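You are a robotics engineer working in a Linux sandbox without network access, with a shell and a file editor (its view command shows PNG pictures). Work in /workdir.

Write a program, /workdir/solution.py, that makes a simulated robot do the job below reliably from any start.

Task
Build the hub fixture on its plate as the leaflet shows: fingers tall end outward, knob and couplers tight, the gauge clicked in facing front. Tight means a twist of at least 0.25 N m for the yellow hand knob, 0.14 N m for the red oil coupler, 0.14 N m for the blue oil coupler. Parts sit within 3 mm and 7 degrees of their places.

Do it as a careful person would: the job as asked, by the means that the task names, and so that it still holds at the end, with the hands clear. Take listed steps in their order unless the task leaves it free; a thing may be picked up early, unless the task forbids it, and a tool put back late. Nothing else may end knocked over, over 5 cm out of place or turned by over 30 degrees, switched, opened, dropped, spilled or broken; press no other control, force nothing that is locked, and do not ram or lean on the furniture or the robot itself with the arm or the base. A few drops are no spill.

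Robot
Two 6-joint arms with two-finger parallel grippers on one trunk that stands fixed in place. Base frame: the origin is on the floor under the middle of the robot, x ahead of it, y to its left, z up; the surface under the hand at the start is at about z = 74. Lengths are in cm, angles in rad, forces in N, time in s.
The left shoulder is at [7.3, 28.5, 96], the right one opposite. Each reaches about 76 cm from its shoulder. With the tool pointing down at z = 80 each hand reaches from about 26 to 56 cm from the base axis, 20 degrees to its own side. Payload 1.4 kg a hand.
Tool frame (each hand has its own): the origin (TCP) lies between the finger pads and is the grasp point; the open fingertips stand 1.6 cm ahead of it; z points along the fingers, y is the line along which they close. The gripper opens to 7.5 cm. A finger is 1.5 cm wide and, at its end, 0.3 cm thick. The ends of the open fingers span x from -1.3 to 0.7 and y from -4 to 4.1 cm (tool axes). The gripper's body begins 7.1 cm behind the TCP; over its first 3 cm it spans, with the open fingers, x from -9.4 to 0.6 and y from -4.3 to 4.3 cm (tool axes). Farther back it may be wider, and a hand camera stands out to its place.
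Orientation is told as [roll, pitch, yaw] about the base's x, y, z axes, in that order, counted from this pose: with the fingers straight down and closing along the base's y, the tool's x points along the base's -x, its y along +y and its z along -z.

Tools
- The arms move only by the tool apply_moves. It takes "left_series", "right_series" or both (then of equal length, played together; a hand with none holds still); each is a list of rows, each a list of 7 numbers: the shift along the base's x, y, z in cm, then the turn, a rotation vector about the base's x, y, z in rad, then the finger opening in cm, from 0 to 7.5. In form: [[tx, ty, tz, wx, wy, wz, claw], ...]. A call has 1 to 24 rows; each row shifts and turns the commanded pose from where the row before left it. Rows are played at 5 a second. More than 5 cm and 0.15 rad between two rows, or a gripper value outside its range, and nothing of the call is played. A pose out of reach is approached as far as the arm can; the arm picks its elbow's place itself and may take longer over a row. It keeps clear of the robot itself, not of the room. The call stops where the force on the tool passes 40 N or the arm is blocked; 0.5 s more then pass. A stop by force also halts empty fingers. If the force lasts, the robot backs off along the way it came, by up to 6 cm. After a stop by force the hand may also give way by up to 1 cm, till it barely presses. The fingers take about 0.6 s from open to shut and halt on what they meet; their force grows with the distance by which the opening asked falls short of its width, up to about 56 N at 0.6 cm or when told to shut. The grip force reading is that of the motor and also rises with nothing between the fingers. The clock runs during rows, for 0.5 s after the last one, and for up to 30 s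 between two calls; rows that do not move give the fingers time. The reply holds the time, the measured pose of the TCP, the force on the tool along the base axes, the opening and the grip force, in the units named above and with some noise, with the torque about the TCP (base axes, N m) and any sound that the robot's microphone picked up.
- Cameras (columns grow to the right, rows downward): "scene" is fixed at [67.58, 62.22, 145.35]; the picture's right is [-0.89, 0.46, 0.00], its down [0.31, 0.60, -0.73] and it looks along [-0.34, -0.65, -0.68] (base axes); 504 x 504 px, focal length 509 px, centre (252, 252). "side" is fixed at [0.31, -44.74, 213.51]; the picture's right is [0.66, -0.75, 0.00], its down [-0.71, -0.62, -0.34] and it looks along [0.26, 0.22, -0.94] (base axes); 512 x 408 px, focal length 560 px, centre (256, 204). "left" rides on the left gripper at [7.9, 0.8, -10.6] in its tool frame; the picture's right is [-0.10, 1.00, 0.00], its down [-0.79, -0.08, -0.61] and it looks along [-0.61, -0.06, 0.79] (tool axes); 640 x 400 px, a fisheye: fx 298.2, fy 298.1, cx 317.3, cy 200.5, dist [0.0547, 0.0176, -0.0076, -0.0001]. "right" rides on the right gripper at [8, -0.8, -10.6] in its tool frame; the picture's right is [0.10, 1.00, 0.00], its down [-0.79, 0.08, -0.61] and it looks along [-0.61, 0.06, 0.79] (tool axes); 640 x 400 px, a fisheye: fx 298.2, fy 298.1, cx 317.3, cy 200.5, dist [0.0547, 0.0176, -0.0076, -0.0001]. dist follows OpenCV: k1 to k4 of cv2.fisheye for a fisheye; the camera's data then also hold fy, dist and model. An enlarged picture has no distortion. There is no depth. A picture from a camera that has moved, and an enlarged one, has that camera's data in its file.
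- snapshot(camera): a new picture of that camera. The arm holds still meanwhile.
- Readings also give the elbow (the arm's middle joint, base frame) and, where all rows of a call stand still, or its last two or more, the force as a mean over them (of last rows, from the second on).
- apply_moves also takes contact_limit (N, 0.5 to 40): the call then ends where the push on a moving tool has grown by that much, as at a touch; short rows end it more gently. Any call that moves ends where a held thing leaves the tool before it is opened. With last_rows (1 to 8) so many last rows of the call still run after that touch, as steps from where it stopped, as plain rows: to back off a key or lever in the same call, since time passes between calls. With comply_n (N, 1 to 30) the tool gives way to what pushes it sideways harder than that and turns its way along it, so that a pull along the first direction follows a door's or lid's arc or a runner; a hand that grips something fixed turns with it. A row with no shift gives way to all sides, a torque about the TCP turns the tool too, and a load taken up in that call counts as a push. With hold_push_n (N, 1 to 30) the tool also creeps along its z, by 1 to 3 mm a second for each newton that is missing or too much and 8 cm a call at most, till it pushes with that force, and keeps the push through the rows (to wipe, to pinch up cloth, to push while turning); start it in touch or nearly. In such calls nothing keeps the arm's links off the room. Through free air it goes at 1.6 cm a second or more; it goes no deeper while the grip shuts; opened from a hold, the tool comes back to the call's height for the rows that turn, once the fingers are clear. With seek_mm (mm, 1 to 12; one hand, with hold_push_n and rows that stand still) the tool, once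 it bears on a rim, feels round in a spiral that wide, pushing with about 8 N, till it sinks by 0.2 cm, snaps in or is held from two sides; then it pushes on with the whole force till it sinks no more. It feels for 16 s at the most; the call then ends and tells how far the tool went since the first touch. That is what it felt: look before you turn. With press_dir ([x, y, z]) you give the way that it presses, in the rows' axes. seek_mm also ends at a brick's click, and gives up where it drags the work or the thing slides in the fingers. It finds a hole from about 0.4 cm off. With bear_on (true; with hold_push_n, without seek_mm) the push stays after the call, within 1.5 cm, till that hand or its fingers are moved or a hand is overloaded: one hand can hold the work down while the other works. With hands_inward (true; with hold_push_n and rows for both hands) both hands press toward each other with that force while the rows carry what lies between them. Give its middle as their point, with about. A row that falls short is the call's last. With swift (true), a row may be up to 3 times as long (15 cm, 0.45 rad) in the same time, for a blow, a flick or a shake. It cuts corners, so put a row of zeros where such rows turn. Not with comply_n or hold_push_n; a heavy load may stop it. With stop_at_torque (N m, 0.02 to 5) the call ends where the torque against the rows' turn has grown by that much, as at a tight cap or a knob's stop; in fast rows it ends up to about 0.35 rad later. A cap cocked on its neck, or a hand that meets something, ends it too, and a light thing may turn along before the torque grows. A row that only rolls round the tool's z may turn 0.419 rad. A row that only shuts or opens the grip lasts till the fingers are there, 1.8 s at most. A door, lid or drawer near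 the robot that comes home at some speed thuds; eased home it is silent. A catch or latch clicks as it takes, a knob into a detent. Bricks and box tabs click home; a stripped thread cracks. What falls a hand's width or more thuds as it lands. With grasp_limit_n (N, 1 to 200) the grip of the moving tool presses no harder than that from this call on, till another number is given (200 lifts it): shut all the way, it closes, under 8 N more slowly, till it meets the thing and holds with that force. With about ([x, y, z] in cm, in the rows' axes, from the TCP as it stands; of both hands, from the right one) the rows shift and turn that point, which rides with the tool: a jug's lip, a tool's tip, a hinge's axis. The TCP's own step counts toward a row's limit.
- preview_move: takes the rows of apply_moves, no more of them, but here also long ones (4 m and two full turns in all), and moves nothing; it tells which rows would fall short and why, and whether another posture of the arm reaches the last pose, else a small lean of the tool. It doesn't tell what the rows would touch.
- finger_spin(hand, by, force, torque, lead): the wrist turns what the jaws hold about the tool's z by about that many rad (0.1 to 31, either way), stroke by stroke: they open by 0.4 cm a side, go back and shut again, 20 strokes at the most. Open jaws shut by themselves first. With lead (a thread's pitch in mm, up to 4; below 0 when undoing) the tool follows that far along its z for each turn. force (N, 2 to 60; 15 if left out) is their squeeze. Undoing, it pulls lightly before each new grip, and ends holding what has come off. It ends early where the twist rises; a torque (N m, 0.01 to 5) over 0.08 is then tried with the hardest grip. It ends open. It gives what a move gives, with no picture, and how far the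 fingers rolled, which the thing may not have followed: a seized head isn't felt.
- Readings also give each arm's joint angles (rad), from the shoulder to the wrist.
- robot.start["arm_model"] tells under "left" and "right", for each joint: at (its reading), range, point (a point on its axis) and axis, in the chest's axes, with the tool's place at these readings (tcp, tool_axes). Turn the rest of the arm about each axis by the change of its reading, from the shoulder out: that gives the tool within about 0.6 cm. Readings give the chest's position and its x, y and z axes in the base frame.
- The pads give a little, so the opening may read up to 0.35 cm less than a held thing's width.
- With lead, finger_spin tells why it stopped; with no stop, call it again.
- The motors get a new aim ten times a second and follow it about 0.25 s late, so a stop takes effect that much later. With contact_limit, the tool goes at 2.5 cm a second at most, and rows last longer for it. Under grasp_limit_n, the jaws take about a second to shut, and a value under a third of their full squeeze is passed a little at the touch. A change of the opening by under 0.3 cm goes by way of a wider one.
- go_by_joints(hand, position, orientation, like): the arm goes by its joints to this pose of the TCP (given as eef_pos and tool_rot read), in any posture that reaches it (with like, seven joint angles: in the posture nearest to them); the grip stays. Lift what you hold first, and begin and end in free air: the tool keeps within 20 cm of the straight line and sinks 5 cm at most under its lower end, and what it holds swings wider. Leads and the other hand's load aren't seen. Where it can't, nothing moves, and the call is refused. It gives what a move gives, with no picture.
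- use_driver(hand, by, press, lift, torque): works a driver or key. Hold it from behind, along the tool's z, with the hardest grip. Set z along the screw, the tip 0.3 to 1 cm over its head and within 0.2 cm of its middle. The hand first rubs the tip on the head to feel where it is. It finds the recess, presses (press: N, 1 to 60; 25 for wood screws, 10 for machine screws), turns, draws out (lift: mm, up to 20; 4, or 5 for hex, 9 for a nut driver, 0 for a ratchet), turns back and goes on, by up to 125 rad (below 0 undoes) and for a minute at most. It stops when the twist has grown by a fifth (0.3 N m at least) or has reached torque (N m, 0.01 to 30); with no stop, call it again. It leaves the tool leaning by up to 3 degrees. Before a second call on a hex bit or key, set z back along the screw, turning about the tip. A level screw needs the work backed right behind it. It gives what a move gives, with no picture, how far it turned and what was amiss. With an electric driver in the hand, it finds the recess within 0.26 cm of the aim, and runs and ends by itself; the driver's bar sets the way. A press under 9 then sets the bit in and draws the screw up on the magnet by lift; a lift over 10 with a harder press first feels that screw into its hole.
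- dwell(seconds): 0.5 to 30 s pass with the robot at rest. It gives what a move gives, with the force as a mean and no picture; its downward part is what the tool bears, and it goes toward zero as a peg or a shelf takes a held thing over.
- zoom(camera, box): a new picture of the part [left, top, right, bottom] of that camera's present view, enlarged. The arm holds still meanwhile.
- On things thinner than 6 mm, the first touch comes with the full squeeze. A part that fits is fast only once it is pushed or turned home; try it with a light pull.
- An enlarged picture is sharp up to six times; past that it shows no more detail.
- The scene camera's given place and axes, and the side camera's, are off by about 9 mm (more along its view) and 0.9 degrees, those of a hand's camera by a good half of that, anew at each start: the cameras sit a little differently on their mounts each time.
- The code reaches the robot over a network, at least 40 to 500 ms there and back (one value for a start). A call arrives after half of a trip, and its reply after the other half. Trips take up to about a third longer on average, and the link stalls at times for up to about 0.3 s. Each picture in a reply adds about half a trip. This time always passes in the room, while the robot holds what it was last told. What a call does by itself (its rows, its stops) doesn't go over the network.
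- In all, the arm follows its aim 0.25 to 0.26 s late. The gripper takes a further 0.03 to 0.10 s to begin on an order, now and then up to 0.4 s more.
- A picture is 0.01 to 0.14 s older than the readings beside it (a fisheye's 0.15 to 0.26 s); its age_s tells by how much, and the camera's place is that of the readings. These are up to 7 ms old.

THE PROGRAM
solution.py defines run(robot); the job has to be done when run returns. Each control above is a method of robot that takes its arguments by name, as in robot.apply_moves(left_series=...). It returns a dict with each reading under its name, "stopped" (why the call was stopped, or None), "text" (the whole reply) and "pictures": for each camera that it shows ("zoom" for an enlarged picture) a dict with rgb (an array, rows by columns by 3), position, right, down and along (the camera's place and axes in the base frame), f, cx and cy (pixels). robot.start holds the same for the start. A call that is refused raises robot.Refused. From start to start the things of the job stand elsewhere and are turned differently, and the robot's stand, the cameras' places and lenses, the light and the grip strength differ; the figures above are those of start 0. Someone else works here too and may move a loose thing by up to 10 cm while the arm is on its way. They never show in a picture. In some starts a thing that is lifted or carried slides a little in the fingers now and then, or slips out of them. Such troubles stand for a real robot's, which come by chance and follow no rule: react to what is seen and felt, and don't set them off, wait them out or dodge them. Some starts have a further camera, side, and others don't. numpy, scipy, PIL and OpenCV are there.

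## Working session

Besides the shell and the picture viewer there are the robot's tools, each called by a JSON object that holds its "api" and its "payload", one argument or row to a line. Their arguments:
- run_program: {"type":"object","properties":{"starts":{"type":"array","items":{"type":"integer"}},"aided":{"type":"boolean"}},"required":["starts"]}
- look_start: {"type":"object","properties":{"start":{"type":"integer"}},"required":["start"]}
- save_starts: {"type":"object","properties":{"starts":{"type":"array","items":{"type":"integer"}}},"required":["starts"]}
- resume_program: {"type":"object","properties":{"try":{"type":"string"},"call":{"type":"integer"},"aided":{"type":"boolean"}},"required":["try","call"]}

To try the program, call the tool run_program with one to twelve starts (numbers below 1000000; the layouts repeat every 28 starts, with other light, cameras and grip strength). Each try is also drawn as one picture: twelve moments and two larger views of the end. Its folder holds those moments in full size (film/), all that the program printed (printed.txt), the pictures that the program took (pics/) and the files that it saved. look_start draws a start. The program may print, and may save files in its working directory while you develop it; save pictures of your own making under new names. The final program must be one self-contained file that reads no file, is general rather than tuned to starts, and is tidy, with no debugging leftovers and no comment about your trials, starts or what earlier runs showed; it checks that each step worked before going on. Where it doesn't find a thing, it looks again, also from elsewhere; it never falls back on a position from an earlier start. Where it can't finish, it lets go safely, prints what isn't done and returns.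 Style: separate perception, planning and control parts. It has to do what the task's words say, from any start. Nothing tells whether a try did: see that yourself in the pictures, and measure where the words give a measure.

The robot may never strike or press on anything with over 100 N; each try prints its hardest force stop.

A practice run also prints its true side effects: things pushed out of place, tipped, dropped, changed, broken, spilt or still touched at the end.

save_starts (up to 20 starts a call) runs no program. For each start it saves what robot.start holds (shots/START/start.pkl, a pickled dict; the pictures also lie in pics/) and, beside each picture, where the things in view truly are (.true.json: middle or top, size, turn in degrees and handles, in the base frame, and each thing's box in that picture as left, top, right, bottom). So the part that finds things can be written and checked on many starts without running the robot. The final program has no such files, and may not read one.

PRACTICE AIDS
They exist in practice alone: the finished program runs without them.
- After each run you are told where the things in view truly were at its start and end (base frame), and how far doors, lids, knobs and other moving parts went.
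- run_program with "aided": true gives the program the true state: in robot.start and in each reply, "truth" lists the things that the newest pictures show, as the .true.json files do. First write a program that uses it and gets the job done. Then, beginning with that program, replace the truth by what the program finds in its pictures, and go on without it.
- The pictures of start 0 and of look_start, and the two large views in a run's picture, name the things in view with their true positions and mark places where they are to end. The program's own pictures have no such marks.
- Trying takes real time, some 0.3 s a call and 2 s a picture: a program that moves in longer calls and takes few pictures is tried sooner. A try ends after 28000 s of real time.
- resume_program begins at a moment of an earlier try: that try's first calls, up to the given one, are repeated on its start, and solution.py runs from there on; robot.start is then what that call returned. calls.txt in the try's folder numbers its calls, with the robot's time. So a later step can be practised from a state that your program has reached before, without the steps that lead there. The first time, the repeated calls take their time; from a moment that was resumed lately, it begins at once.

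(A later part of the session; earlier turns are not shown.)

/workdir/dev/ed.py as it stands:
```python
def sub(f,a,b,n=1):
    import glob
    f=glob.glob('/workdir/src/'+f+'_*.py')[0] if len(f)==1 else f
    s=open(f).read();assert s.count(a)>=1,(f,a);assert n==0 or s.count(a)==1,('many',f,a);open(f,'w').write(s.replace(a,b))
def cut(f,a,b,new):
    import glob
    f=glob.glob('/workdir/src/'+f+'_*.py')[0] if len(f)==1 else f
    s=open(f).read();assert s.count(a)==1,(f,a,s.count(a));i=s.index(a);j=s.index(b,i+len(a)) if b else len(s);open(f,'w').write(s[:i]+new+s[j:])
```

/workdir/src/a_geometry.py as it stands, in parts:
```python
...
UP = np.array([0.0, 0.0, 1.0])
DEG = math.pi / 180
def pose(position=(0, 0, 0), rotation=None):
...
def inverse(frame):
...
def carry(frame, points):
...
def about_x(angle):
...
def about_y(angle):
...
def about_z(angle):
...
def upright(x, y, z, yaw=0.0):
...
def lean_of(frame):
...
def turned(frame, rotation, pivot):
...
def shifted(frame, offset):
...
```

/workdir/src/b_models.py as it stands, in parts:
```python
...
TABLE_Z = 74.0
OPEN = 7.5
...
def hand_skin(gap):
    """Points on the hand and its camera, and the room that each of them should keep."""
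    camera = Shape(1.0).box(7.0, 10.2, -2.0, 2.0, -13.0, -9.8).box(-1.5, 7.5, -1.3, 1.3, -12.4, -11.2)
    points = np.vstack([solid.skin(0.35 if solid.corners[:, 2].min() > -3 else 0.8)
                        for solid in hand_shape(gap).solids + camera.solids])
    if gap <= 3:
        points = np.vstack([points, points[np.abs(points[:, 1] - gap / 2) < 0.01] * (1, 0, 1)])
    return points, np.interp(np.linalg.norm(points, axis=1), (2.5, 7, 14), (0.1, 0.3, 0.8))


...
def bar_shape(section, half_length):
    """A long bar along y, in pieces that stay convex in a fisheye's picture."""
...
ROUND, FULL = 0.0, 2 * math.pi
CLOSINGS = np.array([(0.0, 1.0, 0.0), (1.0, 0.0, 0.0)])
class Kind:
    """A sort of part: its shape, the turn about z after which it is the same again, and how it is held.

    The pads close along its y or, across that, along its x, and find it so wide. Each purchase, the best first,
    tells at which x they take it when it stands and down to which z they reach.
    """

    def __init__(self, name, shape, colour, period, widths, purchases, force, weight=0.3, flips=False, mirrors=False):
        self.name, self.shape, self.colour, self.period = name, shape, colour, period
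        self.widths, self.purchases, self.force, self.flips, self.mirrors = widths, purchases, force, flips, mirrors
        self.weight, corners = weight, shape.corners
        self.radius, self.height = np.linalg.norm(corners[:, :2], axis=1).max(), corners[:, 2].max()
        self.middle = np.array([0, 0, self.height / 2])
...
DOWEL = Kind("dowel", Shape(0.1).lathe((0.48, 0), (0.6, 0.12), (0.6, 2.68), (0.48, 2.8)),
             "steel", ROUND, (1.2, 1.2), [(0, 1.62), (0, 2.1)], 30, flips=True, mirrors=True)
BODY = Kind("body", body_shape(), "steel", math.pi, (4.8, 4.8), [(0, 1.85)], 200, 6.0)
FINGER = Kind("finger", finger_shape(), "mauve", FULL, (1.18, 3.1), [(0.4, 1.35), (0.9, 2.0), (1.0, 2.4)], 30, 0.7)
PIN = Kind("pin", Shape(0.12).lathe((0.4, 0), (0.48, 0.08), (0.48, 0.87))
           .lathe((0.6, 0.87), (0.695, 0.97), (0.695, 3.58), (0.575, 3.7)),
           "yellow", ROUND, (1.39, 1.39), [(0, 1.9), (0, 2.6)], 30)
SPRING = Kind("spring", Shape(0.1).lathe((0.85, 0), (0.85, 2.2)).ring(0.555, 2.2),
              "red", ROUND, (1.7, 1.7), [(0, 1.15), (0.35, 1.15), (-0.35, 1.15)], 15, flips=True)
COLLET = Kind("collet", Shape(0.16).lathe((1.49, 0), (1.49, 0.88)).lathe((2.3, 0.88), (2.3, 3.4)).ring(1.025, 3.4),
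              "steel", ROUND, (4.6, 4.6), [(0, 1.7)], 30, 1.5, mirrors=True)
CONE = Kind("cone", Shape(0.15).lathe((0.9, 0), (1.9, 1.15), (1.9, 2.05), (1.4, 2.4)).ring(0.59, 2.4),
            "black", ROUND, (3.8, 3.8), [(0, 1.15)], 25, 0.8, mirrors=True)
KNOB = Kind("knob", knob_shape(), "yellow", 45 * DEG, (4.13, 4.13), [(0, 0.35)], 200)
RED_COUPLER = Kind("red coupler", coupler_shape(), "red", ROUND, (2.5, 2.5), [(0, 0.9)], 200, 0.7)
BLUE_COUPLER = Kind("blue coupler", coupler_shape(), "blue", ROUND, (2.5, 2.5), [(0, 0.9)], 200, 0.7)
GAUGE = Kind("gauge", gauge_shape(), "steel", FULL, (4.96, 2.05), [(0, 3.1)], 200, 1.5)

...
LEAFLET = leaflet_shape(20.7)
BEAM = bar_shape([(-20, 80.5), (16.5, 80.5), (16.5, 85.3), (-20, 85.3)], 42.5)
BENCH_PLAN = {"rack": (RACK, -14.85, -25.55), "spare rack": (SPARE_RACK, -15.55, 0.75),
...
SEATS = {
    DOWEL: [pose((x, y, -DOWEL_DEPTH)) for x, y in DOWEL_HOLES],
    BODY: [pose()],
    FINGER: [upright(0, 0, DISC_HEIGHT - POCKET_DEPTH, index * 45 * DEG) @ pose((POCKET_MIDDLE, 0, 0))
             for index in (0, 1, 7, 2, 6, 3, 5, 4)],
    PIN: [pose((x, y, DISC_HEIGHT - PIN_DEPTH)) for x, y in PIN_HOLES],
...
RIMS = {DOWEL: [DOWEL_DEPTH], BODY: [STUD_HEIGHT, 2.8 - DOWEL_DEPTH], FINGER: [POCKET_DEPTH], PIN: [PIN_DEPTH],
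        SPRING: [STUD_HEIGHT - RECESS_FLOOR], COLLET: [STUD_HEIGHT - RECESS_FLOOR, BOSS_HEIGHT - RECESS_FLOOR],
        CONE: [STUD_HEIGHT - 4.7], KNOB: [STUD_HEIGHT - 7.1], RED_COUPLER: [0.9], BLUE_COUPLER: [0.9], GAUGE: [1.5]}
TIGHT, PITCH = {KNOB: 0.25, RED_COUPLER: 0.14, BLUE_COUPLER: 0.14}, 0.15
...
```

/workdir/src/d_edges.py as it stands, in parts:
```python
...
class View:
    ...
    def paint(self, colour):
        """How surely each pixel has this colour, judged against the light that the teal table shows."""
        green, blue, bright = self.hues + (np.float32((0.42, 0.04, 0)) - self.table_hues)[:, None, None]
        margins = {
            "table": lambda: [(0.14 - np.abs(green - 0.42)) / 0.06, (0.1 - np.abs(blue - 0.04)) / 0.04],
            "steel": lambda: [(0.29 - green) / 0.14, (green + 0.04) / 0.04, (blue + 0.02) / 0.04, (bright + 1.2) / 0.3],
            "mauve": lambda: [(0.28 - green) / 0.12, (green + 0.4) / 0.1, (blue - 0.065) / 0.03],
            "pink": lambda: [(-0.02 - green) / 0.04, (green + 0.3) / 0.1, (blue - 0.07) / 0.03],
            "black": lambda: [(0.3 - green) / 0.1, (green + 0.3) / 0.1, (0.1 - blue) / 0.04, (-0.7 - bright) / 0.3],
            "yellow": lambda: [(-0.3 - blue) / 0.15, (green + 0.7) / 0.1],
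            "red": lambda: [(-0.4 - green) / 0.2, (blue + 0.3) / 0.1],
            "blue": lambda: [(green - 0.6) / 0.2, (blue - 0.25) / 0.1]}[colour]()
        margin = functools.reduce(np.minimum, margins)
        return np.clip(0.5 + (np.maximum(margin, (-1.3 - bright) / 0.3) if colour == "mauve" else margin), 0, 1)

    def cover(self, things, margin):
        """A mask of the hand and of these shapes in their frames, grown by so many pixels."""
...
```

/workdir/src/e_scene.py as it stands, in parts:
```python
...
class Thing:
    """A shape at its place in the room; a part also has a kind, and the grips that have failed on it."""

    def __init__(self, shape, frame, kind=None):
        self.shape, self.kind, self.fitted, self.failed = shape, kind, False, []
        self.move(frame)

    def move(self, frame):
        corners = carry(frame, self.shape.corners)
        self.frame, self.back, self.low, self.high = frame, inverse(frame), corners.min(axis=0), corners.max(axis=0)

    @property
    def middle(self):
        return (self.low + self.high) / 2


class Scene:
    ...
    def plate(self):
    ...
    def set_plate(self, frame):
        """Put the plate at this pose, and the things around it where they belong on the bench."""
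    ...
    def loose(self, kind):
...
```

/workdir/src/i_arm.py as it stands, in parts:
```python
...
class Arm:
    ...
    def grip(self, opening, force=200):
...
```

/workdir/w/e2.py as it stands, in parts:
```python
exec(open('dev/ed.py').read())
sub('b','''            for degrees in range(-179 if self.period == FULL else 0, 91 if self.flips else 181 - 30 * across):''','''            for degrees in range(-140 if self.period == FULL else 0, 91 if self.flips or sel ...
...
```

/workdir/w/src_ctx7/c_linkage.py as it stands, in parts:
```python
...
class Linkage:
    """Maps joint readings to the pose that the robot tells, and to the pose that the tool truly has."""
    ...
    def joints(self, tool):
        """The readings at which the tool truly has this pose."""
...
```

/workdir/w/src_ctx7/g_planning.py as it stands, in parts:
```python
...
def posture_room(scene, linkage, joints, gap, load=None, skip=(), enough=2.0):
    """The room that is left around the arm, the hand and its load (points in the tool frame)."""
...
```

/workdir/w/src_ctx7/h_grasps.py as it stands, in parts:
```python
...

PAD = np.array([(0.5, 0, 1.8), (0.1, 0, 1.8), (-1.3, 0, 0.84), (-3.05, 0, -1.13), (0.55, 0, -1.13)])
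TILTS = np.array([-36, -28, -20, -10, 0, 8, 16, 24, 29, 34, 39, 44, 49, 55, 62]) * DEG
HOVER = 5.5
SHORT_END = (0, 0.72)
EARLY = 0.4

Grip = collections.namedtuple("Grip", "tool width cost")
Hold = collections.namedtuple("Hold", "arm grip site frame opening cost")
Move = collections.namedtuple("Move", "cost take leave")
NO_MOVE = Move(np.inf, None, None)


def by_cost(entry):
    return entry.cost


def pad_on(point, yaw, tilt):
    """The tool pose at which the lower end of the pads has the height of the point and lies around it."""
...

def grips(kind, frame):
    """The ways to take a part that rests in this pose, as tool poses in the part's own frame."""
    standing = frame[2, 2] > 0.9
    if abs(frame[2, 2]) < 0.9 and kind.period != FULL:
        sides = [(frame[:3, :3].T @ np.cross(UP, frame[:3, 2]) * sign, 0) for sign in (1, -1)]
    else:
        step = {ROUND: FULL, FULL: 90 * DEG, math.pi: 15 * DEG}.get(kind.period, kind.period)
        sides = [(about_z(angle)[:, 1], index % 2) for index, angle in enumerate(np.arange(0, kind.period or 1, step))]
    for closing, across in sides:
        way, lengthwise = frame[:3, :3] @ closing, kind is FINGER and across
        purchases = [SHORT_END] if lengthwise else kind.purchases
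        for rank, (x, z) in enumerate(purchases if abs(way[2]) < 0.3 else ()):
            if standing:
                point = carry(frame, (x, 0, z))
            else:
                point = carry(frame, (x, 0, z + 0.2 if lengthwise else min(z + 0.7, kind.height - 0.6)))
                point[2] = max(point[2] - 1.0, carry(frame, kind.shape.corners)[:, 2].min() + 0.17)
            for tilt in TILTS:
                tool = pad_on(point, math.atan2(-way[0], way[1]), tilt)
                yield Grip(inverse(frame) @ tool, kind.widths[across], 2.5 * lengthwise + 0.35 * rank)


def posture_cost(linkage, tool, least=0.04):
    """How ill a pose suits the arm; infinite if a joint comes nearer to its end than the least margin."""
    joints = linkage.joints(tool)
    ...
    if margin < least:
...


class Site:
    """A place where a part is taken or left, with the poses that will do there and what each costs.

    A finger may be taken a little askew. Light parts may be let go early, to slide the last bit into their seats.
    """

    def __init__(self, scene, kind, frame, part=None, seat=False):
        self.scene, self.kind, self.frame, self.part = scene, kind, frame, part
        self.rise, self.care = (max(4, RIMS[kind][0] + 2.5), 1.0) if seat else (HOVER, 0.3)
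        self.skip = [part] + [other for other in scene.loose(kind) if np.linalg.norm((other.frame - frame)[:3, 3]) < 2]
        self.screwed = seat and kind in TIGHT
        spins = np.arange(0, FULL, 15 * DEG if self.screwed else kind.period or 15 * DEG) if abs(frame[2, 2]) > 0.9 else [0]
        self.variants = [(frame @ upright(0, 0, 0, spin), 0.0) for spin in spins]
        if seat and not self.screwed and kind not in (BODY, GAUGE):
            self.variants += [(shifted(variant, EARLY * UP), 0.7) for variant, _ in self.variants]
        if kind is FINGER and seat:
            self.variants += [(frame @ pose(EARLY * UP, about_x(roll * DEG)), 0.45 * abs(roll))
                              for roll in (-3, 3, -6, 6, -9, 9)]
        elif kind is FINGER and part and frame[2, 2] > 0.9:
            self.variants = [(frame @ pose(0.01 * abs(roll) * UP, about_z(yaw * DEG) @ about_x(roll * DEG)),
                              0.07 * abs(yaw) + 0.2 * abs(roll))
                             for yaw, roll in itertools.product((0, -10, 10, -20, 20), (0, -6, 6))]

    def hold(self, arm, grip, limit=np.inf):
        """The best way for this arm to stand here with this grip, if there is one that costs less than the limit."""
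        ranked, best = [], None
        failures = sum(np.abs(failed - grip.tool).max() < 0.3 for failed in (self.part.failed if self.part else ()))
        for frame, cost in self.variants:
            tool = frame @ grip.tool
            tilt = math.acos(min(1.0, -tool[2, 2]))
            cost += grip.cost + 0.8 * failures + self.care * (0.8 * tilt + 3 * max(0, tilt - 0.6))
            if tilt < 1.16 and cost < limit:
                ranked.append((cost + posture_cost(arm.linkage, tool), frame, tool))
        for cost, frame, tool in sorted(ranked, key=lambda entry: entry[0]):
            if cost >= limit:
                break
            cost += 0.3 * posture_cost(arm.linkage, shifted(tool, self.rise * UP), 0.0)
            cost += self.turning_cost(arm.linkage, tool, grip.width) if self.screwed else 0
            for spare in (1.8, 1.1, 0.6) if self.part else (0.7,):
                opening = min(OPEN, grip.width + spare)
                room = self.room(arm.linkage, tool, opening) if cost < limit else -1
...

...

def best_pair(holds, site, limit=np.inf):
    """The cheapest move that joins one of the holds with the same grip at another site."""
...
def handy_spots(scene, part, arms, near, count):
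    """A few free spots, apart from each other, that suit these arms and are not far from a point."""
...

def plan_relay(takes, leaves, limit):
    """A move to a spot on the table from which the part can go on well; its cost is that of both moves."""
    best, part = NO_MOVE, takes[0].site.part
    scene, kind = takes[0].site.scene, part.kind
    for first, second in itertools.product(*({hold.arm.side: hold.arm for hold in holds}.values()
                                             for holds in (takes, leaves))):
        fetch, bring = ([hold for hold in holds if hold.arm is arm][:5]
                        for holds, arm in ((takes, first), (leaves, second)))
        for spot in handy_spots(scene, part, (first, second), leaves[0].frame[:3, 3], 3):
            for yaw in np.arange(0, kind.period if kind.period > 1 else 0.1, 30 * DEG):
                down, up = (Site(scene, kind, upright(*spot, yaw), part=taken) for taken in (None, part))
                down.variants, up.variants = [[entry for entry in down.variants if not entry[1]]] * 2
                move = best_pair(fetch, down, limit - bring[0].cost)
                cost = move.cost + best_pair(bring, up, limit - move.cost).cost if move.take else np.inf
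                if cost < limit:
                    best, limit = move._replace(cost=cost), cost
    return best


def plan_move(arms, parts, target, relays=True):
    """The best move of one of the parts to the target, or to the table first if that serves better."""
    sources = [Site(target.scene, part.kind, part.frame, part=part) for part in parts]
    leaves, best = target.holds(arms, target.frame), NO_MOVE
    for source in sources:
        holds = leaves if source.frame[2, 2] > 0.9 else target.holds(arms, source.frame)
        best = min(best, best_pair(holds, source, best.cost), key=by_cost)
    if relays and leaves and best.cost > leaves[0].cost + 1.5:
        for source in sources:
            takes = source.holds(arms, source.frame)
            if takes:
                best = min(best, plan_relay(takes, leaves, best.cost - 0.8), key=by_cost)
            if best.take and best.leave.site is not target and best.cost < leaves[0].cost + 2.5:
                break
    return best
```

View /workdir/w/a.png

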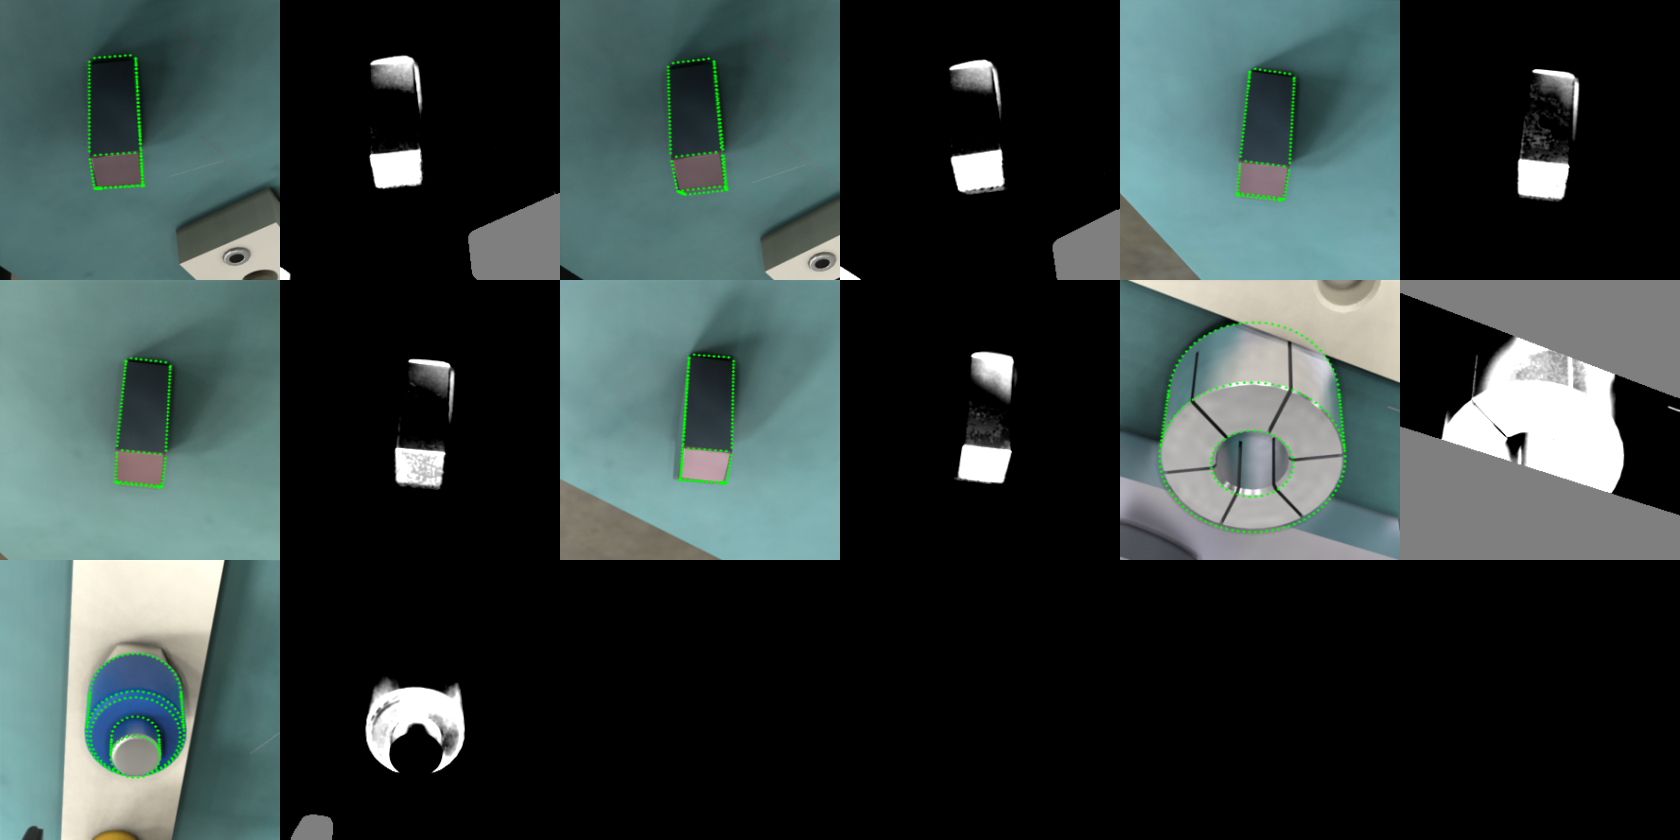

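```bash
cd /workdir; cat > w/e3.py <<'EOF'
exec(open('dev/ed.py').read())
sub('d','(-1.3 - bright) / 0.3','(-0.9 - bright) / 0.3')
cut('h','PAD = np.array','def by_cost','''PAD = np.array([(0.5, 0, 1.8), (0.1, 0, 1.8), (-1.3, 0, 0.84), (-3.05, 0, -1.13), (0.55, 0, -1.13)])
TILTS = np.array([-38, -34, -28, -20, -10, 0, 8, 16, 24, 29, 32, 35, 38, 42, 46, 50, 55, 61]) * DEG
HOVER = 5.5
SHORT_END = (0, 0.72)
EARLY = 0.4

Grip = collections.namedtuple("Grip", "tool across cost")
Hold = collections.namedtuple("Hold", "arm grip site frame opening cost")
Move = collections.namedtuple("Move", "cost take leave")
NO_MOVE = Move(np.inf, None, None)


''')
cut('h','def grips','def posture_cost','''def stands(frame):
    return frame[2, 2] > 0.9


def standing_grips(kind):
    """The ways to take a part that stands, as tool poses in the part's own frame."""
    step = {ROUND: FULL, FULL: 90 * DEG, math.pi: 15 * DEG}.get(kind.period, kind.period)
    for index, yaw in enumerate(np.arange(0, kind.period or 1, step)):
        across = index % 2 if kind.period == FULL else 0
        lengthwise = kind is FINGER and across
        for (rank, (x, z)), tilt in itertools.product(enumerate([SHORT_END] if lengthwise else kind.purchases), TILTS):
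            yield Grip(pad_on((x, 0, z), yaw, tilt), across, 2.5 * lengthwise + 0.35 * rank)


def fallen_grips(kind, frame):
    """The ways to take a part that lies or leans in this pose, each judged by how much of its sides the pads cover."""
    ground = carry(frame, kind.shape.corners)[:, 2].min()
    for across, sign in itertools.product((0, 1) if kind.period == FULL else (0,), (1, -1)):
        way, face = sign * frame[:3, :3] @ CLOSINGS[across], carry(frame, kind.face(across))
        yaw, middle = math.atan2(-way[0], way[1]), face.mean(axis=0)
        depth = max(-1.0, ground + 0.17 - middle[2])
        for shift, tilt in itertools.product(np.arange(-5, 6) * 0.35, TILTS) if abs(way[2]) < 0.75 else ():
            tool = upright(*middle, yaw) @ pose(rotation=about_x(math.asin(way[2]))) @ pad_on((shift, 0, depth), 0, tilt)
            spots = carry(inverse(tool), face)
            inside = (np.cross(np.roll(PAD, 1, axis=0) - PAD, spots[:, None] - PAD)[..., 1] > 0).all(axis=1)
            covered = min(1.0, inside.sum() / min(len(face), 140))
            if covered > 0.33:
                yield Grip(inverse(frame) @ tool, across, 1.5 * (1 - covered))


def grips(kind, frame):
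    return standing_grips(kind) if stands(frame) else fallen_grips(kind, frame)


''')
cut('h','class Site:','def best_pair','''class Site:
    """A place where a part is taken or left, with the poses that will do there and what each costs.

    A finger may be taken a little askew. Light parts may be let go early, to slide the last bit into their seats.
    With leeway, the hand may seem to touch its neighbours by that much.
    """

    def __init__(self, scene, kind, frame, part=None, seat=False, leeway=0.03):
        self.scene, self.kind, self.frame, self.part, self.leeway = scene, kind, frame, part, leeway
        self.rise, self.care = (max(4, RIMS[kind][0] + 2.5), 1.0) if seat else (HOVER, 0.3)
        self.away = np.array([np.clip(BEAM_EDGE + kind.radius + 3.5 - frame[0, 3], 0, 6), 0, self.rise])
        self.skip = [part] + [other for other in scene.loose(kind)
                              if not part and np.linalg.norm((other.frame - frame)[:3, 3]) < 2]
        self.screwed = seat and kind in TIGHT
        spins = np.arange(0, FULL, 15 * DEG if self.screwed else kind.period or 15 * DEG) if abs(frame[2, 2]) > 0.9 else [0]
        self.variants = [(frame @ upright(0, 0, 0, spin), 0.0) for spin in spins]
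        if kind.flips and not stands(frame):
            self.variants.append((frame @ pose(2 * kind.middle, about_y(math.pi)), 0.0))
        if seat and not self.screwed and kind not in (BODY, GAUGE):
            self.variants += [(shifted(variant, EARLY * UP), 0.7) for variant, _ in self.variants]
        if kind is FINGER and seat:
            self.variants += [(frame @ pose(EARLY * UP, about_x(roll * DEG)), 0.6 + 0.25 * abs(roll))
                              for roll in (-3, 3, -6, 6, -9, 9)]
        elif kind is FINGER and part and stands(frame):
            self.variants = [(frame @ pose(0.01 * abs(roll) * UP, about_z(yaw * DEG) @ about_x(roll * DEG)),
                              0.07 * abs(yaw) + 0.2 * abs(roll))
                             for yaw, roll in itertools.product((0, -10, 10, -20, 20), (0, -6, 6))]

    def hold(self, arm, grip, limit=np.inf):
        """The best way for this arm to stand here with this grip, if there is one that costs less than the limit."""
        ranked, best, width = [], None, self.kind.widths[grip.across]
        points, wanted = hand_skin(round(width + 0.5))
        for frame, cost in self.variants:
            tool = frame @ grip.tool
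            tilt = math.acos(min(1.0, -tool[2, 2]))
            cost += grip.cost + self.care * (0.8 * tilt + 3 * max(0, tilt - 0.6))
            cost += self.part.distrust(grip, tool) if self.part else 0
            if (tilt < (0.8 if self.screwed else 1.16) and cost < limit
                    and (points @ tool[2, :3] - wanted).min() + tool[2, 3] > TABLE_Z - 0.1):
                ranked.append((cost + posture_cost(arm.linkage, tool), frame, tool))
        for cost, frame, tool in sorted(ranked, key=lambda entry: entry[0]):
            if cost >= limit:
                break
            cost += 0.3 * posture_cost(arm.linkage, shifted(tool, self.away), 0.0)
            cost += self.turning_cost(arm.linkage, tool, width) if self.screwed else 0
            for spare in (1.8, 1.1, 0.6) if self.part else (0.7,):
                opening = min(OPEN, width + spare)
                room = self.room(arm.linkage, tool, opening) if cost < limit else -1
                if room > 0 and not self.part:
                    room = posture_room(self.scene, arm.linkage, arm.linkage.joints(tool), width, skip=self.skip,
                                        enough=room)
                total = cost + 4 * (0.25 - room) + bool(self.part) * 0.7 * (1.8 - spare)
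                if room > -self.leeway and total < limit:
                    best, limit = Hold(arm, grip, self, frame, opening, total), total
                if room >= 0.25:
                    break
        return best

    def turning_cost(self, linkage, tool, width):
        """How ill it suits the arm to swing to and fro about the part's axis."""
        cost = 0
        for angle in (-30 * DEG, 30 * DEG):
            swung = turned(tool, about_z(angle), self.frame[:3, 3])
            cost += 0.4 * posture_cost(linkage, swung)
            if cost < np.inf and posture_room(self.scene, linkage, linkage.joints(swung), width + 1.7,
                                              skip=self.skip, enough=0.1) < 0:
                return np.inf
        return cost

    def holds(self, arms, frame):
        """The holds here, the best first, for the grips of a part that was taken from a rest like this frame."""
        holds = (self.hold(arm, grip) for arm, grip in itertools.product(arms, grips(self.kind, frame)))
        return sorted((hold for hold in holds if hold), key=by_cost)

    def room(self, linkage, tool, opening):
        """The room that the hand has on its way down to this pose."""
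        room = 0.25
        for height in (0, 1.2, 2.5, 4, 5.5, 8, 10, 12):
            if height <= self.rise and room > -self.leeway:
                offset = height * UP if height < 2 else height / self.rise * self.away
                room = posture_room(self.scene, linkage, linkage.joints(shifted(tool, offset)), opening,
                                    skip=self.skip, enough=room)
        return room


''')
cut('h','def plan_relay',None,'''def plan_relay(takes, leaves, limit):
    """A move to a spot on the table from which a standing part can go on well; its cost is that of both moves."""
    best, part = NO_MOVE, takes[0].site.part
    scene, kind = takes[0].site.scene, part.kind
    for first, second in itertools.product(*({hold.arm.side: hold.arm for hold in holds}.values()
                                             for holds in (takes, leaves))):
        fetch, bring = ([hold for hold in holds if hold.arm is arm][:5]
                        for holds, arm in ((takes, first), (leaves, second)))
        for spot in handy_spots(scene, part, (first, second), leaves[0].frame[:3, 3], 3):
            for yaw in np.arange(0, kind.period if kind.period > 1 else 0.1, 30 * DEG):
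                frame = upright(*spot, yaw) @ kind.tipped(0, 0)
                down, up = (Site(scene, kind, frame, part=taken) for taken in (None, part))
                down.variants, up.variants = [[entry for entry in down.variants if not entry[1]]] * 2
                move = best_pair(fetch, down, limit - bring[0].cost)
                cost = move.cost + best_pair(bring, up, limit - move.cost).cost if move.take else np.inf
                if cost < limit:
                    best, limit = move._replace(cost=cost), cost
    return best


def landings(scene, part, arm, across):
    """Sites on the table where a part, tipped about the pads' line, may be let go to settle, the most upright first.

    One that is to lie is turned so that the arm can tip it far the next time.
    """
    kind, sites = part.kind, []
    for spot in handy_spots(scene, part, [arm], part.middle, 2):
        heading = math.atan2(*(spot - arm.linkage.shoulder)[1::-1])
        for _, degrees, back, forth in (basin for basin in kind.basins if basin[0] == across or not basin[1]):
            yaws = heading + (np.array([90, 270]) - 90 * across if degrees else np.arange(0, 360, 30)) * DEG
            for share in (0, -0.3, 0.3, -0.6, 0.6):
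                off = share * (forth if share > 0 else -back)
                if back + 3 <= off <= forth - 3 and (_ == across or not share):
                    tipped = kind.tipped(across, degrees + off)
                    site = Site(scene, kind, pose(spot) @ tipped)
                    site.variants = [(upright(*spot, yaw) @ tipped, 2 * abs(share) + abs(degrees) / 20) for yaw in yaws]
                    site.skip.append(part)
                    sites.append(site)
    return sorted(sites, key=lambda site: site.variants[0][1])


def plan_righting(takes, limit):
    """A move that leaves a fallen part on the table upright, or else handier than it is."""
    best, source = NO_MOVE, takes[0].site
    for (_, across), arm in {(hold.arm.side, hold.grip.across): hold.arm for hold in takes}.items():
        holds = [hold for hold in takes if hold.arm is arm and hold.grip.across == across]
        for site in landings(source.scene, source.part, arm, across):
            move = best_pair(holds, site, limit)
            best, limit = (move, move.cost) if move.take else (best, limit)
    return best


def plan_move(arms, parts, target, leeway):
    """The best move of one of the parts to the target, or to the table first if that serves better."""
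    sources = [Site(target.scene, part.kind, part.frame, part=part, leeway=leeway) for part in parts]
    leaves, best = target.holds(arms, target.frame), NO_MOVE
    for source in sources:
        best = min(best, best_pair(leaves, source, best.cost) if stands(source.frame) else NO_MOVE, key=by_cost)
    for source in sorted(sources, key=lambda source: not stands(source.frame)) if leaves else ():
        if best.cost < leaves[0].cost + (1.5 if best.take and best.leave.site is target else 2.5):
            break
        takes = source.holds(arms, source.frame)
        if takes and stands(source.frame):
            best = min(best, plan_relay(takes, leaves, best.cost - 0.8), key=by_cost)
        elif takes and not best.take:
            best = plan_righting(takes, np.inf)
            best = min(best, best_pair(takes, target, best.cost + leaves[0].cost - 1), key=by_cost)
    return best


''')
sub('h','''        for _, degrees, back, forth in (basin for basin in kind.basins if basin[0] == across or not basin[1]):''','''        for _, degrees, back, forth in (basin for basin in kind.basins if basin[0] == across):''')
sub('h',''' and (_ == across or not share):''',':')
sub('b','''BEAM = bar_shape([(-20, 80.5), (16.5, 80.5), (16.5, 85.3), (-20, 85.3)], 42.5)''','''BEAM_EDGE = 16.5
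BEAM = bar_shape([(-20, 80.5), (BEAM_EDGE, 80.5), (BEAM_EDGE, 85.3), (-20, 85.3)], 42.5)''')
sub('e','''    """A shape at its place in the room; a part also has a kind, and the grips that have failed on it."""

    def __init__(self, shape, frame, kind=None):
        self.shape, self.kind, self.fitted, self.failed = shape, kind, False, []
        self.move(frame)
''','''    """A shape at its place in the room.

    A part also has a kind, the grips that have failed on it, and the tool poses that did not get round it.
    """

    def __init__(self, shape, frame, kind=None):
        self.shape, self.kind, self.fitted, self.failed, self.blocked = shape, kind, False, [], []
        self.move(frame)

    def distrust(self, grip, tool):
        """What it costs to try again something like that which has failed."""
        return (0.8 * sum(np.abs(failed - grip.tool).max() < 0.3 for failed in self.failed)
                + 1.0 * sum(abs(blocked[:3, 1] @ tool[:3, 1]) > 0.85 and np.linalg.norm((blocked - tool)[:3, 3]) < 4
                            for blocked in self.blocked))
''')
EOF
python w/e3.py; cd w; python t1.py; cd ..; sed -i 's/^exec(open(.dev/exec(open('"'"'\/workdir\/dev/; s/open(.w\/plates2/open('"'"'\/workdir\/w\/plates2/' w/seats.py; cd w; time python seats.py 19,9,13,21,6,0,25
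```

```text
037_start35 288 finger [0.7  0.88] [0.71 0.88] 0.11129564591053441 [-0.364  0.442 -0.008]
037_start35 295 finger [0.66 0.76] [0.69 0.82] 0.2107526196896958 [-0.025  0.103 -0.009]
037_start37 351 finger [0.77 0.91] [0.77 0.92] 0.08606849663938554 [-0.344 -0.301  0.015]
037_start53 698 finger [0.78 0.99] [0.78 0.99] 0.051969702720075936 [-0.208 -0.447  0.004]
037_start54 325 finger [0.74 0.76] [0.78 0.89] 89.9975338400915 [-0.484 -0.427  0.002]
037_start54 400 collet [0.57 0.59] [0.58 0.61] 0.10074008615120314 [-0.075 -0.265 -0.033]
037_start54 596 blue coupler [0.55 0.64] [0.54 0.63] 0.01420375482319268 [-0.25   0.075  0.013]
19 [58. -2.] dow:r32h/0.8 dow:l32h/0.8 bod:r35/0.7 fin:r39hh^~9/6.5 fin:r39hh^~9/6.8 fin:NONE fin:l55/3.0 fin:r34/2.3 fin:l29/0.5 fin:r24/0.4 fin:r24/0.6 pin:l46h/2.4 pin:l32h/1.0 spr:NONE col:r35/0.7 con:r35^/1.4 kno:r38/0.9 red:r8/0.3 blu:r24/0.4 gau:r35/0.7
9 [58. -9.] dow:r29h/0.8 dow:r29h/0.8 bod:r32/0.5 fin:r35h/2.6 fin:r35h/2.6 fin:r33h^~9/4.6 fin:l61/4.2 fin:r28/2.4 fin:l35/0.8 fin:r24/0.5 fin:r24/0.5 pin:l55h/3.4 pin:r32h/1.4 spr:NONE col:r32/0.5 con:r32^/1.2 kno:r32/0.7 red:r8/0.2 blu:r24/0.5 gau:r35/0.6
13 [57.  8.] dow:l38h/1.3 dow:l24h/0.7 bod:l32/0.5 fin:l35h/2.2 fin:l33h^~9/4.4 fin:l35h/2.2 fin:l28/1.5 fin:r61/3.3 fin:l24/0.5 fin:r35/0.6 fin:l24/0.5 pin:l42h/1.7 pin:l24h/0.9 spr:NONE col:l32/0.5 con:l32^/1.2 kno:l32/0.6 red:r16/0.4 blu:r32/0.6 gau:r42/1.3
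21 [58.  9.] dow:l38h/1.3 dow:l24h/0.7 bod:l32/0.6 fin:l35h/2.8 fin:l33h^~9/4.8 fin:l35h/2.8 fin:l34/2.6 fin:r61/4.2 fin:l24/0.5 fin:r35/0.7 fin:l24/0.5 pin:l46h/2.0 pin:l24h/0.9 spr:NONE col:l32/0.5 con:l32^/1.2 kno:l32/0.7 red:r24/0.5 blu:r35/0.7 gau:r46/1.5
6 [ 37. -10.] dow:r0h/0.4 dow:r0h/0.4 bod:r0/0.0 fin:r0/0.1 fin:r0/0.0 fin:r0/0.2 fin:r0/0.2 fin:r10/0.6 fin:r0/0.3 fin:r24/0.4 fin:r24/0.6 pin:l24h/0.8 pin:l16h/0.6 spr:NONE col:r0/0.0 con:r0^/0.7 kno:r0/0.1 red:r0/0.1 blu:r0/0.1 gau:r0/0.0
0 [ 44. -13.] dow:r0h/0.4 dow:r0h/0.4 bod:r0/0.1 fin:r8/0.2 fin:r8/0.2 fin:r0/0.2 fin:r0/0.2 fin:r0/0.3 fin:r0/0.3 fin:r24/0.5 fin:r24/0.5 pin:r8h/0.8 pin:l29h/0.8 spr:NONE col:r0/0.1 con:r0^/0.8 kno:r0/0.1 red:r0/0.1 blu:r0/0.1 gau:r0/0.1
25 [53. -7.] dow:r24h/0.7 dow:r24h/0.7 bod:r24/0.4 fin:r32h/1.0 fin:r32h/0.9 fin:r32h/2.3 fin:l42/1.5 fin:r10/0.6 fin:l24/0.4 fin:r24/0.5 fin:r24/0.5 pin:l46h/1.8 pin:r8h/0.8 spr:NONE col:r24/0.4 con:r24^/1.1 kno:r24/0.5 red:r0/0.1 blu:r8/0.3 gau:r24/0.4
real	4m52.079s
user	4m47.160s
sys	0m0.106s
```

```bash
cd /workdir; cat > w/e4.py <<'EOF'
exec(open('dev/ed.py').read())
sub('b','if gap <= 3:','if gap <= 1.5:')
s=open('src/b_models.py').read()
for a,b in (('[(0, 1.62), (0, 2.1)]','[(0, 1.62, 0), (0, 2.1, 1.2)]'),('[(0, 1.85)]','[(0, 1.85, 0)]'),('[(0.4, 1.35), (0.9, 2.0), (1.0, 2.4)]','[(0.4, 1.35, 0), (0.9, 2.0, 0.35), (1.0, 2.4, 0.7)]'),
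 ('[(0, 1.9), (0, 2.6)]','[(0, 1.9, 0), (0, 2.6, 0.6)]'),('[(0, 1.15), (0.35, 1.15), (-0.35, 1.15)]','[(0, 1.15, 0), (0.35, 1.15, 0.8), (-0.35, 1.15, 0.8)]'),('[(0, 1.7)]','[(0, 1.7, 0)]'),('(3.8, 3.8), [(0, 1.15)]','(3.8, 3.8), [(0, 1.15, 0)]'),('[(0, 0.35)]','[(0, 0.35, 0)]'),('[(0, 0.9)]','[(0, 0.9, 0)]'),('[(0, 3.1)]','[(0, 3.1, 0)]'),
 ('''Each purchase, the best first,
    tells at which x they take it when it stands and down to which z they reach.''','''Each purchase tells at which x
    they take it when it stands, down to which z they reach, and what that costs.''')):
    assert a in s,a;s=s.replace(a,b)
open('src/b_models.py','w').write(s)
sub('h','SHORT_END = (0, 0.72)','SHORT_END = (0, 0.72, 2.5)')
sub('h','''        lengthwise = kind is FINGER and across
        for (rank, (x, z)), tilt in itertools.product(enumerate([SHORT_END] if lengthwise else kind.purchases), TILTS):
            yield Grip(pad_on((x, 0, z), yaw, tilt), across, 2.5 * lengthwise + 0.35 * rank)''','''        for (x, z, cost), tilt in itertools.product([SHORT_END] if kind is FINGER and across else kind.purchases, TILTS):
            yield Grip(pad_on((x, 0, z), yaw, tilt), across, cost)''')
EOF
python w/e4.py; cd w; cat > t2.py <<'EOF'
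exec(open('/workdir/dev/lib.py').read())
pl=pickle.load(open('/workdir/w/plates2.pkl','rb'))
print({k:np.round(v,1) for k,v in pl.items()} if isinstance(pl,dict) else np.round(pl,1))
class A:
    def __init__(s,side): s.side=side;s.linkage=Linkage(side,np.eye(4))
arms=[A('right'),A('left')]
s=19
for filled in ([],[0],[0,1]):
  sc=Scene();sc.set_plate(upright(pl[s][0],pl[s][1],76));sc.fixed['leaflet']=Thing(LEAFLET,sc.plate@pose((15,0,-2)))
  for k,seat in [(BODY,SEATS[BODY][0])]+[(FINGER,SEATS[FINGER][i]) for i in filled]:
    p=Thing(k.shape,sc.plate@seat,k);p.fitted=True;sc.parts.append(p)
  for i in (0,1,2):
    if i in filled: continue
    tg=Site(sc,FINGER,sc.plate@SEATS[FINGER][i],seat=True,leeway=0.5);t=time.time()
    hs=tg.holds(arms,tg.frame)
    print(filled,i,round(time.time()-t,1))
    for h in hs[:3]:
        t=h.frame@h.grip.tool;j=h.arm.linkage.joints(t)
        print('    ',h.arm.side,round(math.acos(min(1,-t[2,2]))/DEG),h.grip.cost,round(lean_of(h.frame)/DEG),round(h.cost,1),'room',round(tg.room(h.arm.linkage,t,h.opening),2),round(posture_room(sc,h.arm.linkage,j,1.18),2),j)
EOF
python t2.py
```

```text
{0: array([ 43.7, -13.1,   0.7]), 2: array([47.1, -6.3, -0. ]), 4: array([53.2,  3.3,  0.4]), 5: array([53.5,  2.7, -0.1]), 7: array([46.3, -2.4, -1. ]), 8: array([ 53.2, -10.7,  -0.4]), 9: array([58.3, -9.4,  0.7]), 11: array([ 53.7, -15.7,  -0.6]), 13: array([57.2,  8.5, -0.4]), 14: array([48.9, -4.7, -0.6]), 15: array([ 54.2, -16.4,  -0.8]), 17: array([ 42.6, -15.4,  -0.2]), 18: array([47.9, -3. ,  0.4]), 19: array([57.7, -1.7, -0.4]), 20: array([ 53. , -16.9,  -0.2]), 22: array([ 43. , -20.7,   0.2]), 24: array([51.4, -4.5,  0.2]), 25: array([53. , -6.6,  0.2]), 26: array([ 53.7, -20.6,  -0.1]), 27: array([52.9, -5.7, -0. ]), 1: array([ 43.8, -16.1,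   0. ]), 3: array([ 48.1, -17.1,   0. ]), 6: array([ 37.1, -10.1,   0. ]), 10: array([ 47.7, -16. ,   0. ]), 12: array([48.6, -3. ,  0. ]), 16: array([ 48.4, -21.7,   0. ]), 21: array([58.4,  8.9,  0. ]), 23: array([ 48. , -16.2,   0. ])}
[] 0 2.1
     right 50 0 0 4.1 room -0.17 -0.69 [0.552 1.078 1.113 0.158 1.984 0.377]
     right 46 0.7 0 4.2 room -0.17 -0.73 [0.537 1.14  0.918 0.356 1.947 0.392]
     right 42 0.7 0 4.3 room -0.02 -0.44 [0.527 1.217 0.727 0.536 1.914 0.408]
[] 1 1.6
     right 42 0.7 0 3.7 room -0.02 -0.44 [ 0.486  1.179  0.811  0.441  1.372 -0.225]
     right 46 0.7 0 3.8 room -0.17 -0.73 [ 0.48   1.108  0.992  0.262  1.353 -0.215]
     right 42 0.35 0 3.9 room -0.18 -0.54 [ 0.486  1.178  0.83   0.424  1.372 -0.226]
[] 2 1.7
     left 50 0 0 4.0 room -0.17 -0.69 [ 0.526  1.121  1.04   0.124  1.373 -0.169]
     left 55 0 0 4.3 room -0.17 -0.72 [ 0.52   1.079  1.191 -0.072  1.354 -0.155]
     left 50 0.35 0 4.5 room -0.17 -0.73 [ 0.528  1.135  0.987  0.164  1.375 -0.168]
[0] 1 1.8
     right 42 0.7 0 3.7 room -0.02 -0.44 [ 0.486  1.179  0.811  0.441  1.372 -0.225]
     right 46 0.7 0 3.8 room -0.17 -0.73 [ 0.48   1.108  0.992  0.262  1.353 -0.215]
     right 42 0.35 0 3.9 room -0.18 -0.54 [ 0.486  1.178  0.83   0.424  1.372 -0.226]
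[0] 2 1.6
     left 50 0 0 4.0 room -0.17 -0.69 [ 0.526  1.121  1.04   0.124  1.373 -0.169]
     left 55 0 0 4.3 room -0.17 -0.72 [ 0.52   1.079  1.191 -0.072  1.354 -0.155]
     left 50 0.35 0 4.5 room -0.17 -0.73 [ 0.528  1.135  0.987  0.164  1.375 -0.168]
[0, 1] 2 1.5
     left 50 0 0 4.0 room -0.17 -0.69 [ 0.526  1.121  1.04   0.124  1.373 -0.169]
     left 55 0 0 4.3 room -0.17 -0.72 [ 0.52   1.079  1.191 -0.072  1.354 -0.155]
     left 50 0.35 0 4.5 room -0.17 -0.73 [ 0.528  1.135  0.987  0.164  1.375 -0.168]
```

```bash
cd /workdir; cat > w/e5.py <<'EOF'
exec(open('dev/ed.py').read())
sub('h','if room > 0 and not self.part:','if room > -self.leeway and not self.part:')
sub('h','''            self.variants += [(frame @ pose(EARLY * UP, about_x(roll * DEG)), 0.6 + 0.25 * abs(roll))
                              for roll in (-3, 3, -6, 6, -9, 9)]''','''            self.variants += [(frame @ pose(max(EARLY, 0.045 * abs(roll)) * UP, about_x(roll * DEG)), 0.6 + 0.25 * abs(roll))
                              for roll in (-3, 3, -6, 6, -9, 9, -12, 12, -15, 15)]''')
EOF
python w/e5.py; cd w; sed -i 's/^print({k.*$//; s/leeway=0.5/leeway=0.15/; s/hs\[:3\]/hs[:5]/; s/for filled in (\[\],\[0\],\[0,1\])/for filled in ([],[0,1])/' t2.py; python t2.py
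```

```text
[] 0 2.2
     right 40 0.35 12 5.8 room 0.16 0.18 [0.454 1.137 0.878 0.445 1.694 0.482]
     right 40 0.7 12 5.9 room 0.25 0.27 [0.451 1.135 0.865 0.459 1.692 0.481]
     right 37 0.35 12 6.1 room 0.25 0.43 [0.446 1.203 0.725 0.579 1.664 0.481]
     right 37 0.7 12 6.7 room 0.25 0.54 [0.443 1.204 0.707 0.595 1.663 0.479]
     right 43 0.7 12 6.8 room -0.04 -0.05 [0.463 1.072 1.024 0.303 1.732 0.48 ]
[] 1 1.8
     right 40 0.35 12 6.1 room 0.16 0.18 [ 0.561  1.179  0.795  0.476  1.593 -0.305]
     right 40 0.7 12 6.2 room 0.25 0.27 [ 0.563  1.181  0.777  0.493  1.595 -0.304]
     right 43 0.7 12 6.8 room -0.04 -0.05 [ 0.556  1.101  0.97   0.314  1.569 -0.309]
     right 44 0.35 15 7.4 room -0.11 -0.09 [ 0.571  1.09   1.014  0.268  1.617 -0.334]
     right 38 0.35 15 7.7 room 0.25 0.35 [ 0.583  1.244  0.649  0.596  1.663 -0.317]
[] 2 1.8
     right 32 0 15 6.2 room 0.25 0.39 [0.47  1.156 0.791 0.787 1.972 1.239]
     right 35 0 15 6.4 room 0.15 0.17 [0.487 1.139 0.836 0.747 2.028 1.248]
     right 35 0.35 15 6.4 room 0.25 0.57 [0.477 1.13  0.829 0.759 2.024 1.238]
     right 38 0.35 15 6.4 room 0.25 0.35 [0.493 1.116 0.869 0.721 2.081 1.246]
     right 32 0.35 15 6.6 room 0.25 0.82 [0.46  1.148 0.781 0.8   1.968 1.23 ]
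[0, 1] 2 1.9
     right 32 0 15 6.2 room 0.25 0.39 [0.47  1.156 0.791 0.787 1.972 1.239]
     right 35 0 15 6.4 room 0.15 0.17 [0.487 1.139 0.836 0.747 2.028 1.248]
     right 35 0.35 15 6.4 room 0.25 0.57 [0.477 1.13  0.829 0.759 2.024 1.238]
     right 38 0.35 15 6.4 room 0.25 0.35 [0.493 1.116 0.869 0.721 2.081 1.246]
     right 32 0.35 15 6.6 room 0.25 0.82 [0.46  1.148 0.781 0.8   1.968 1.23 ]
```

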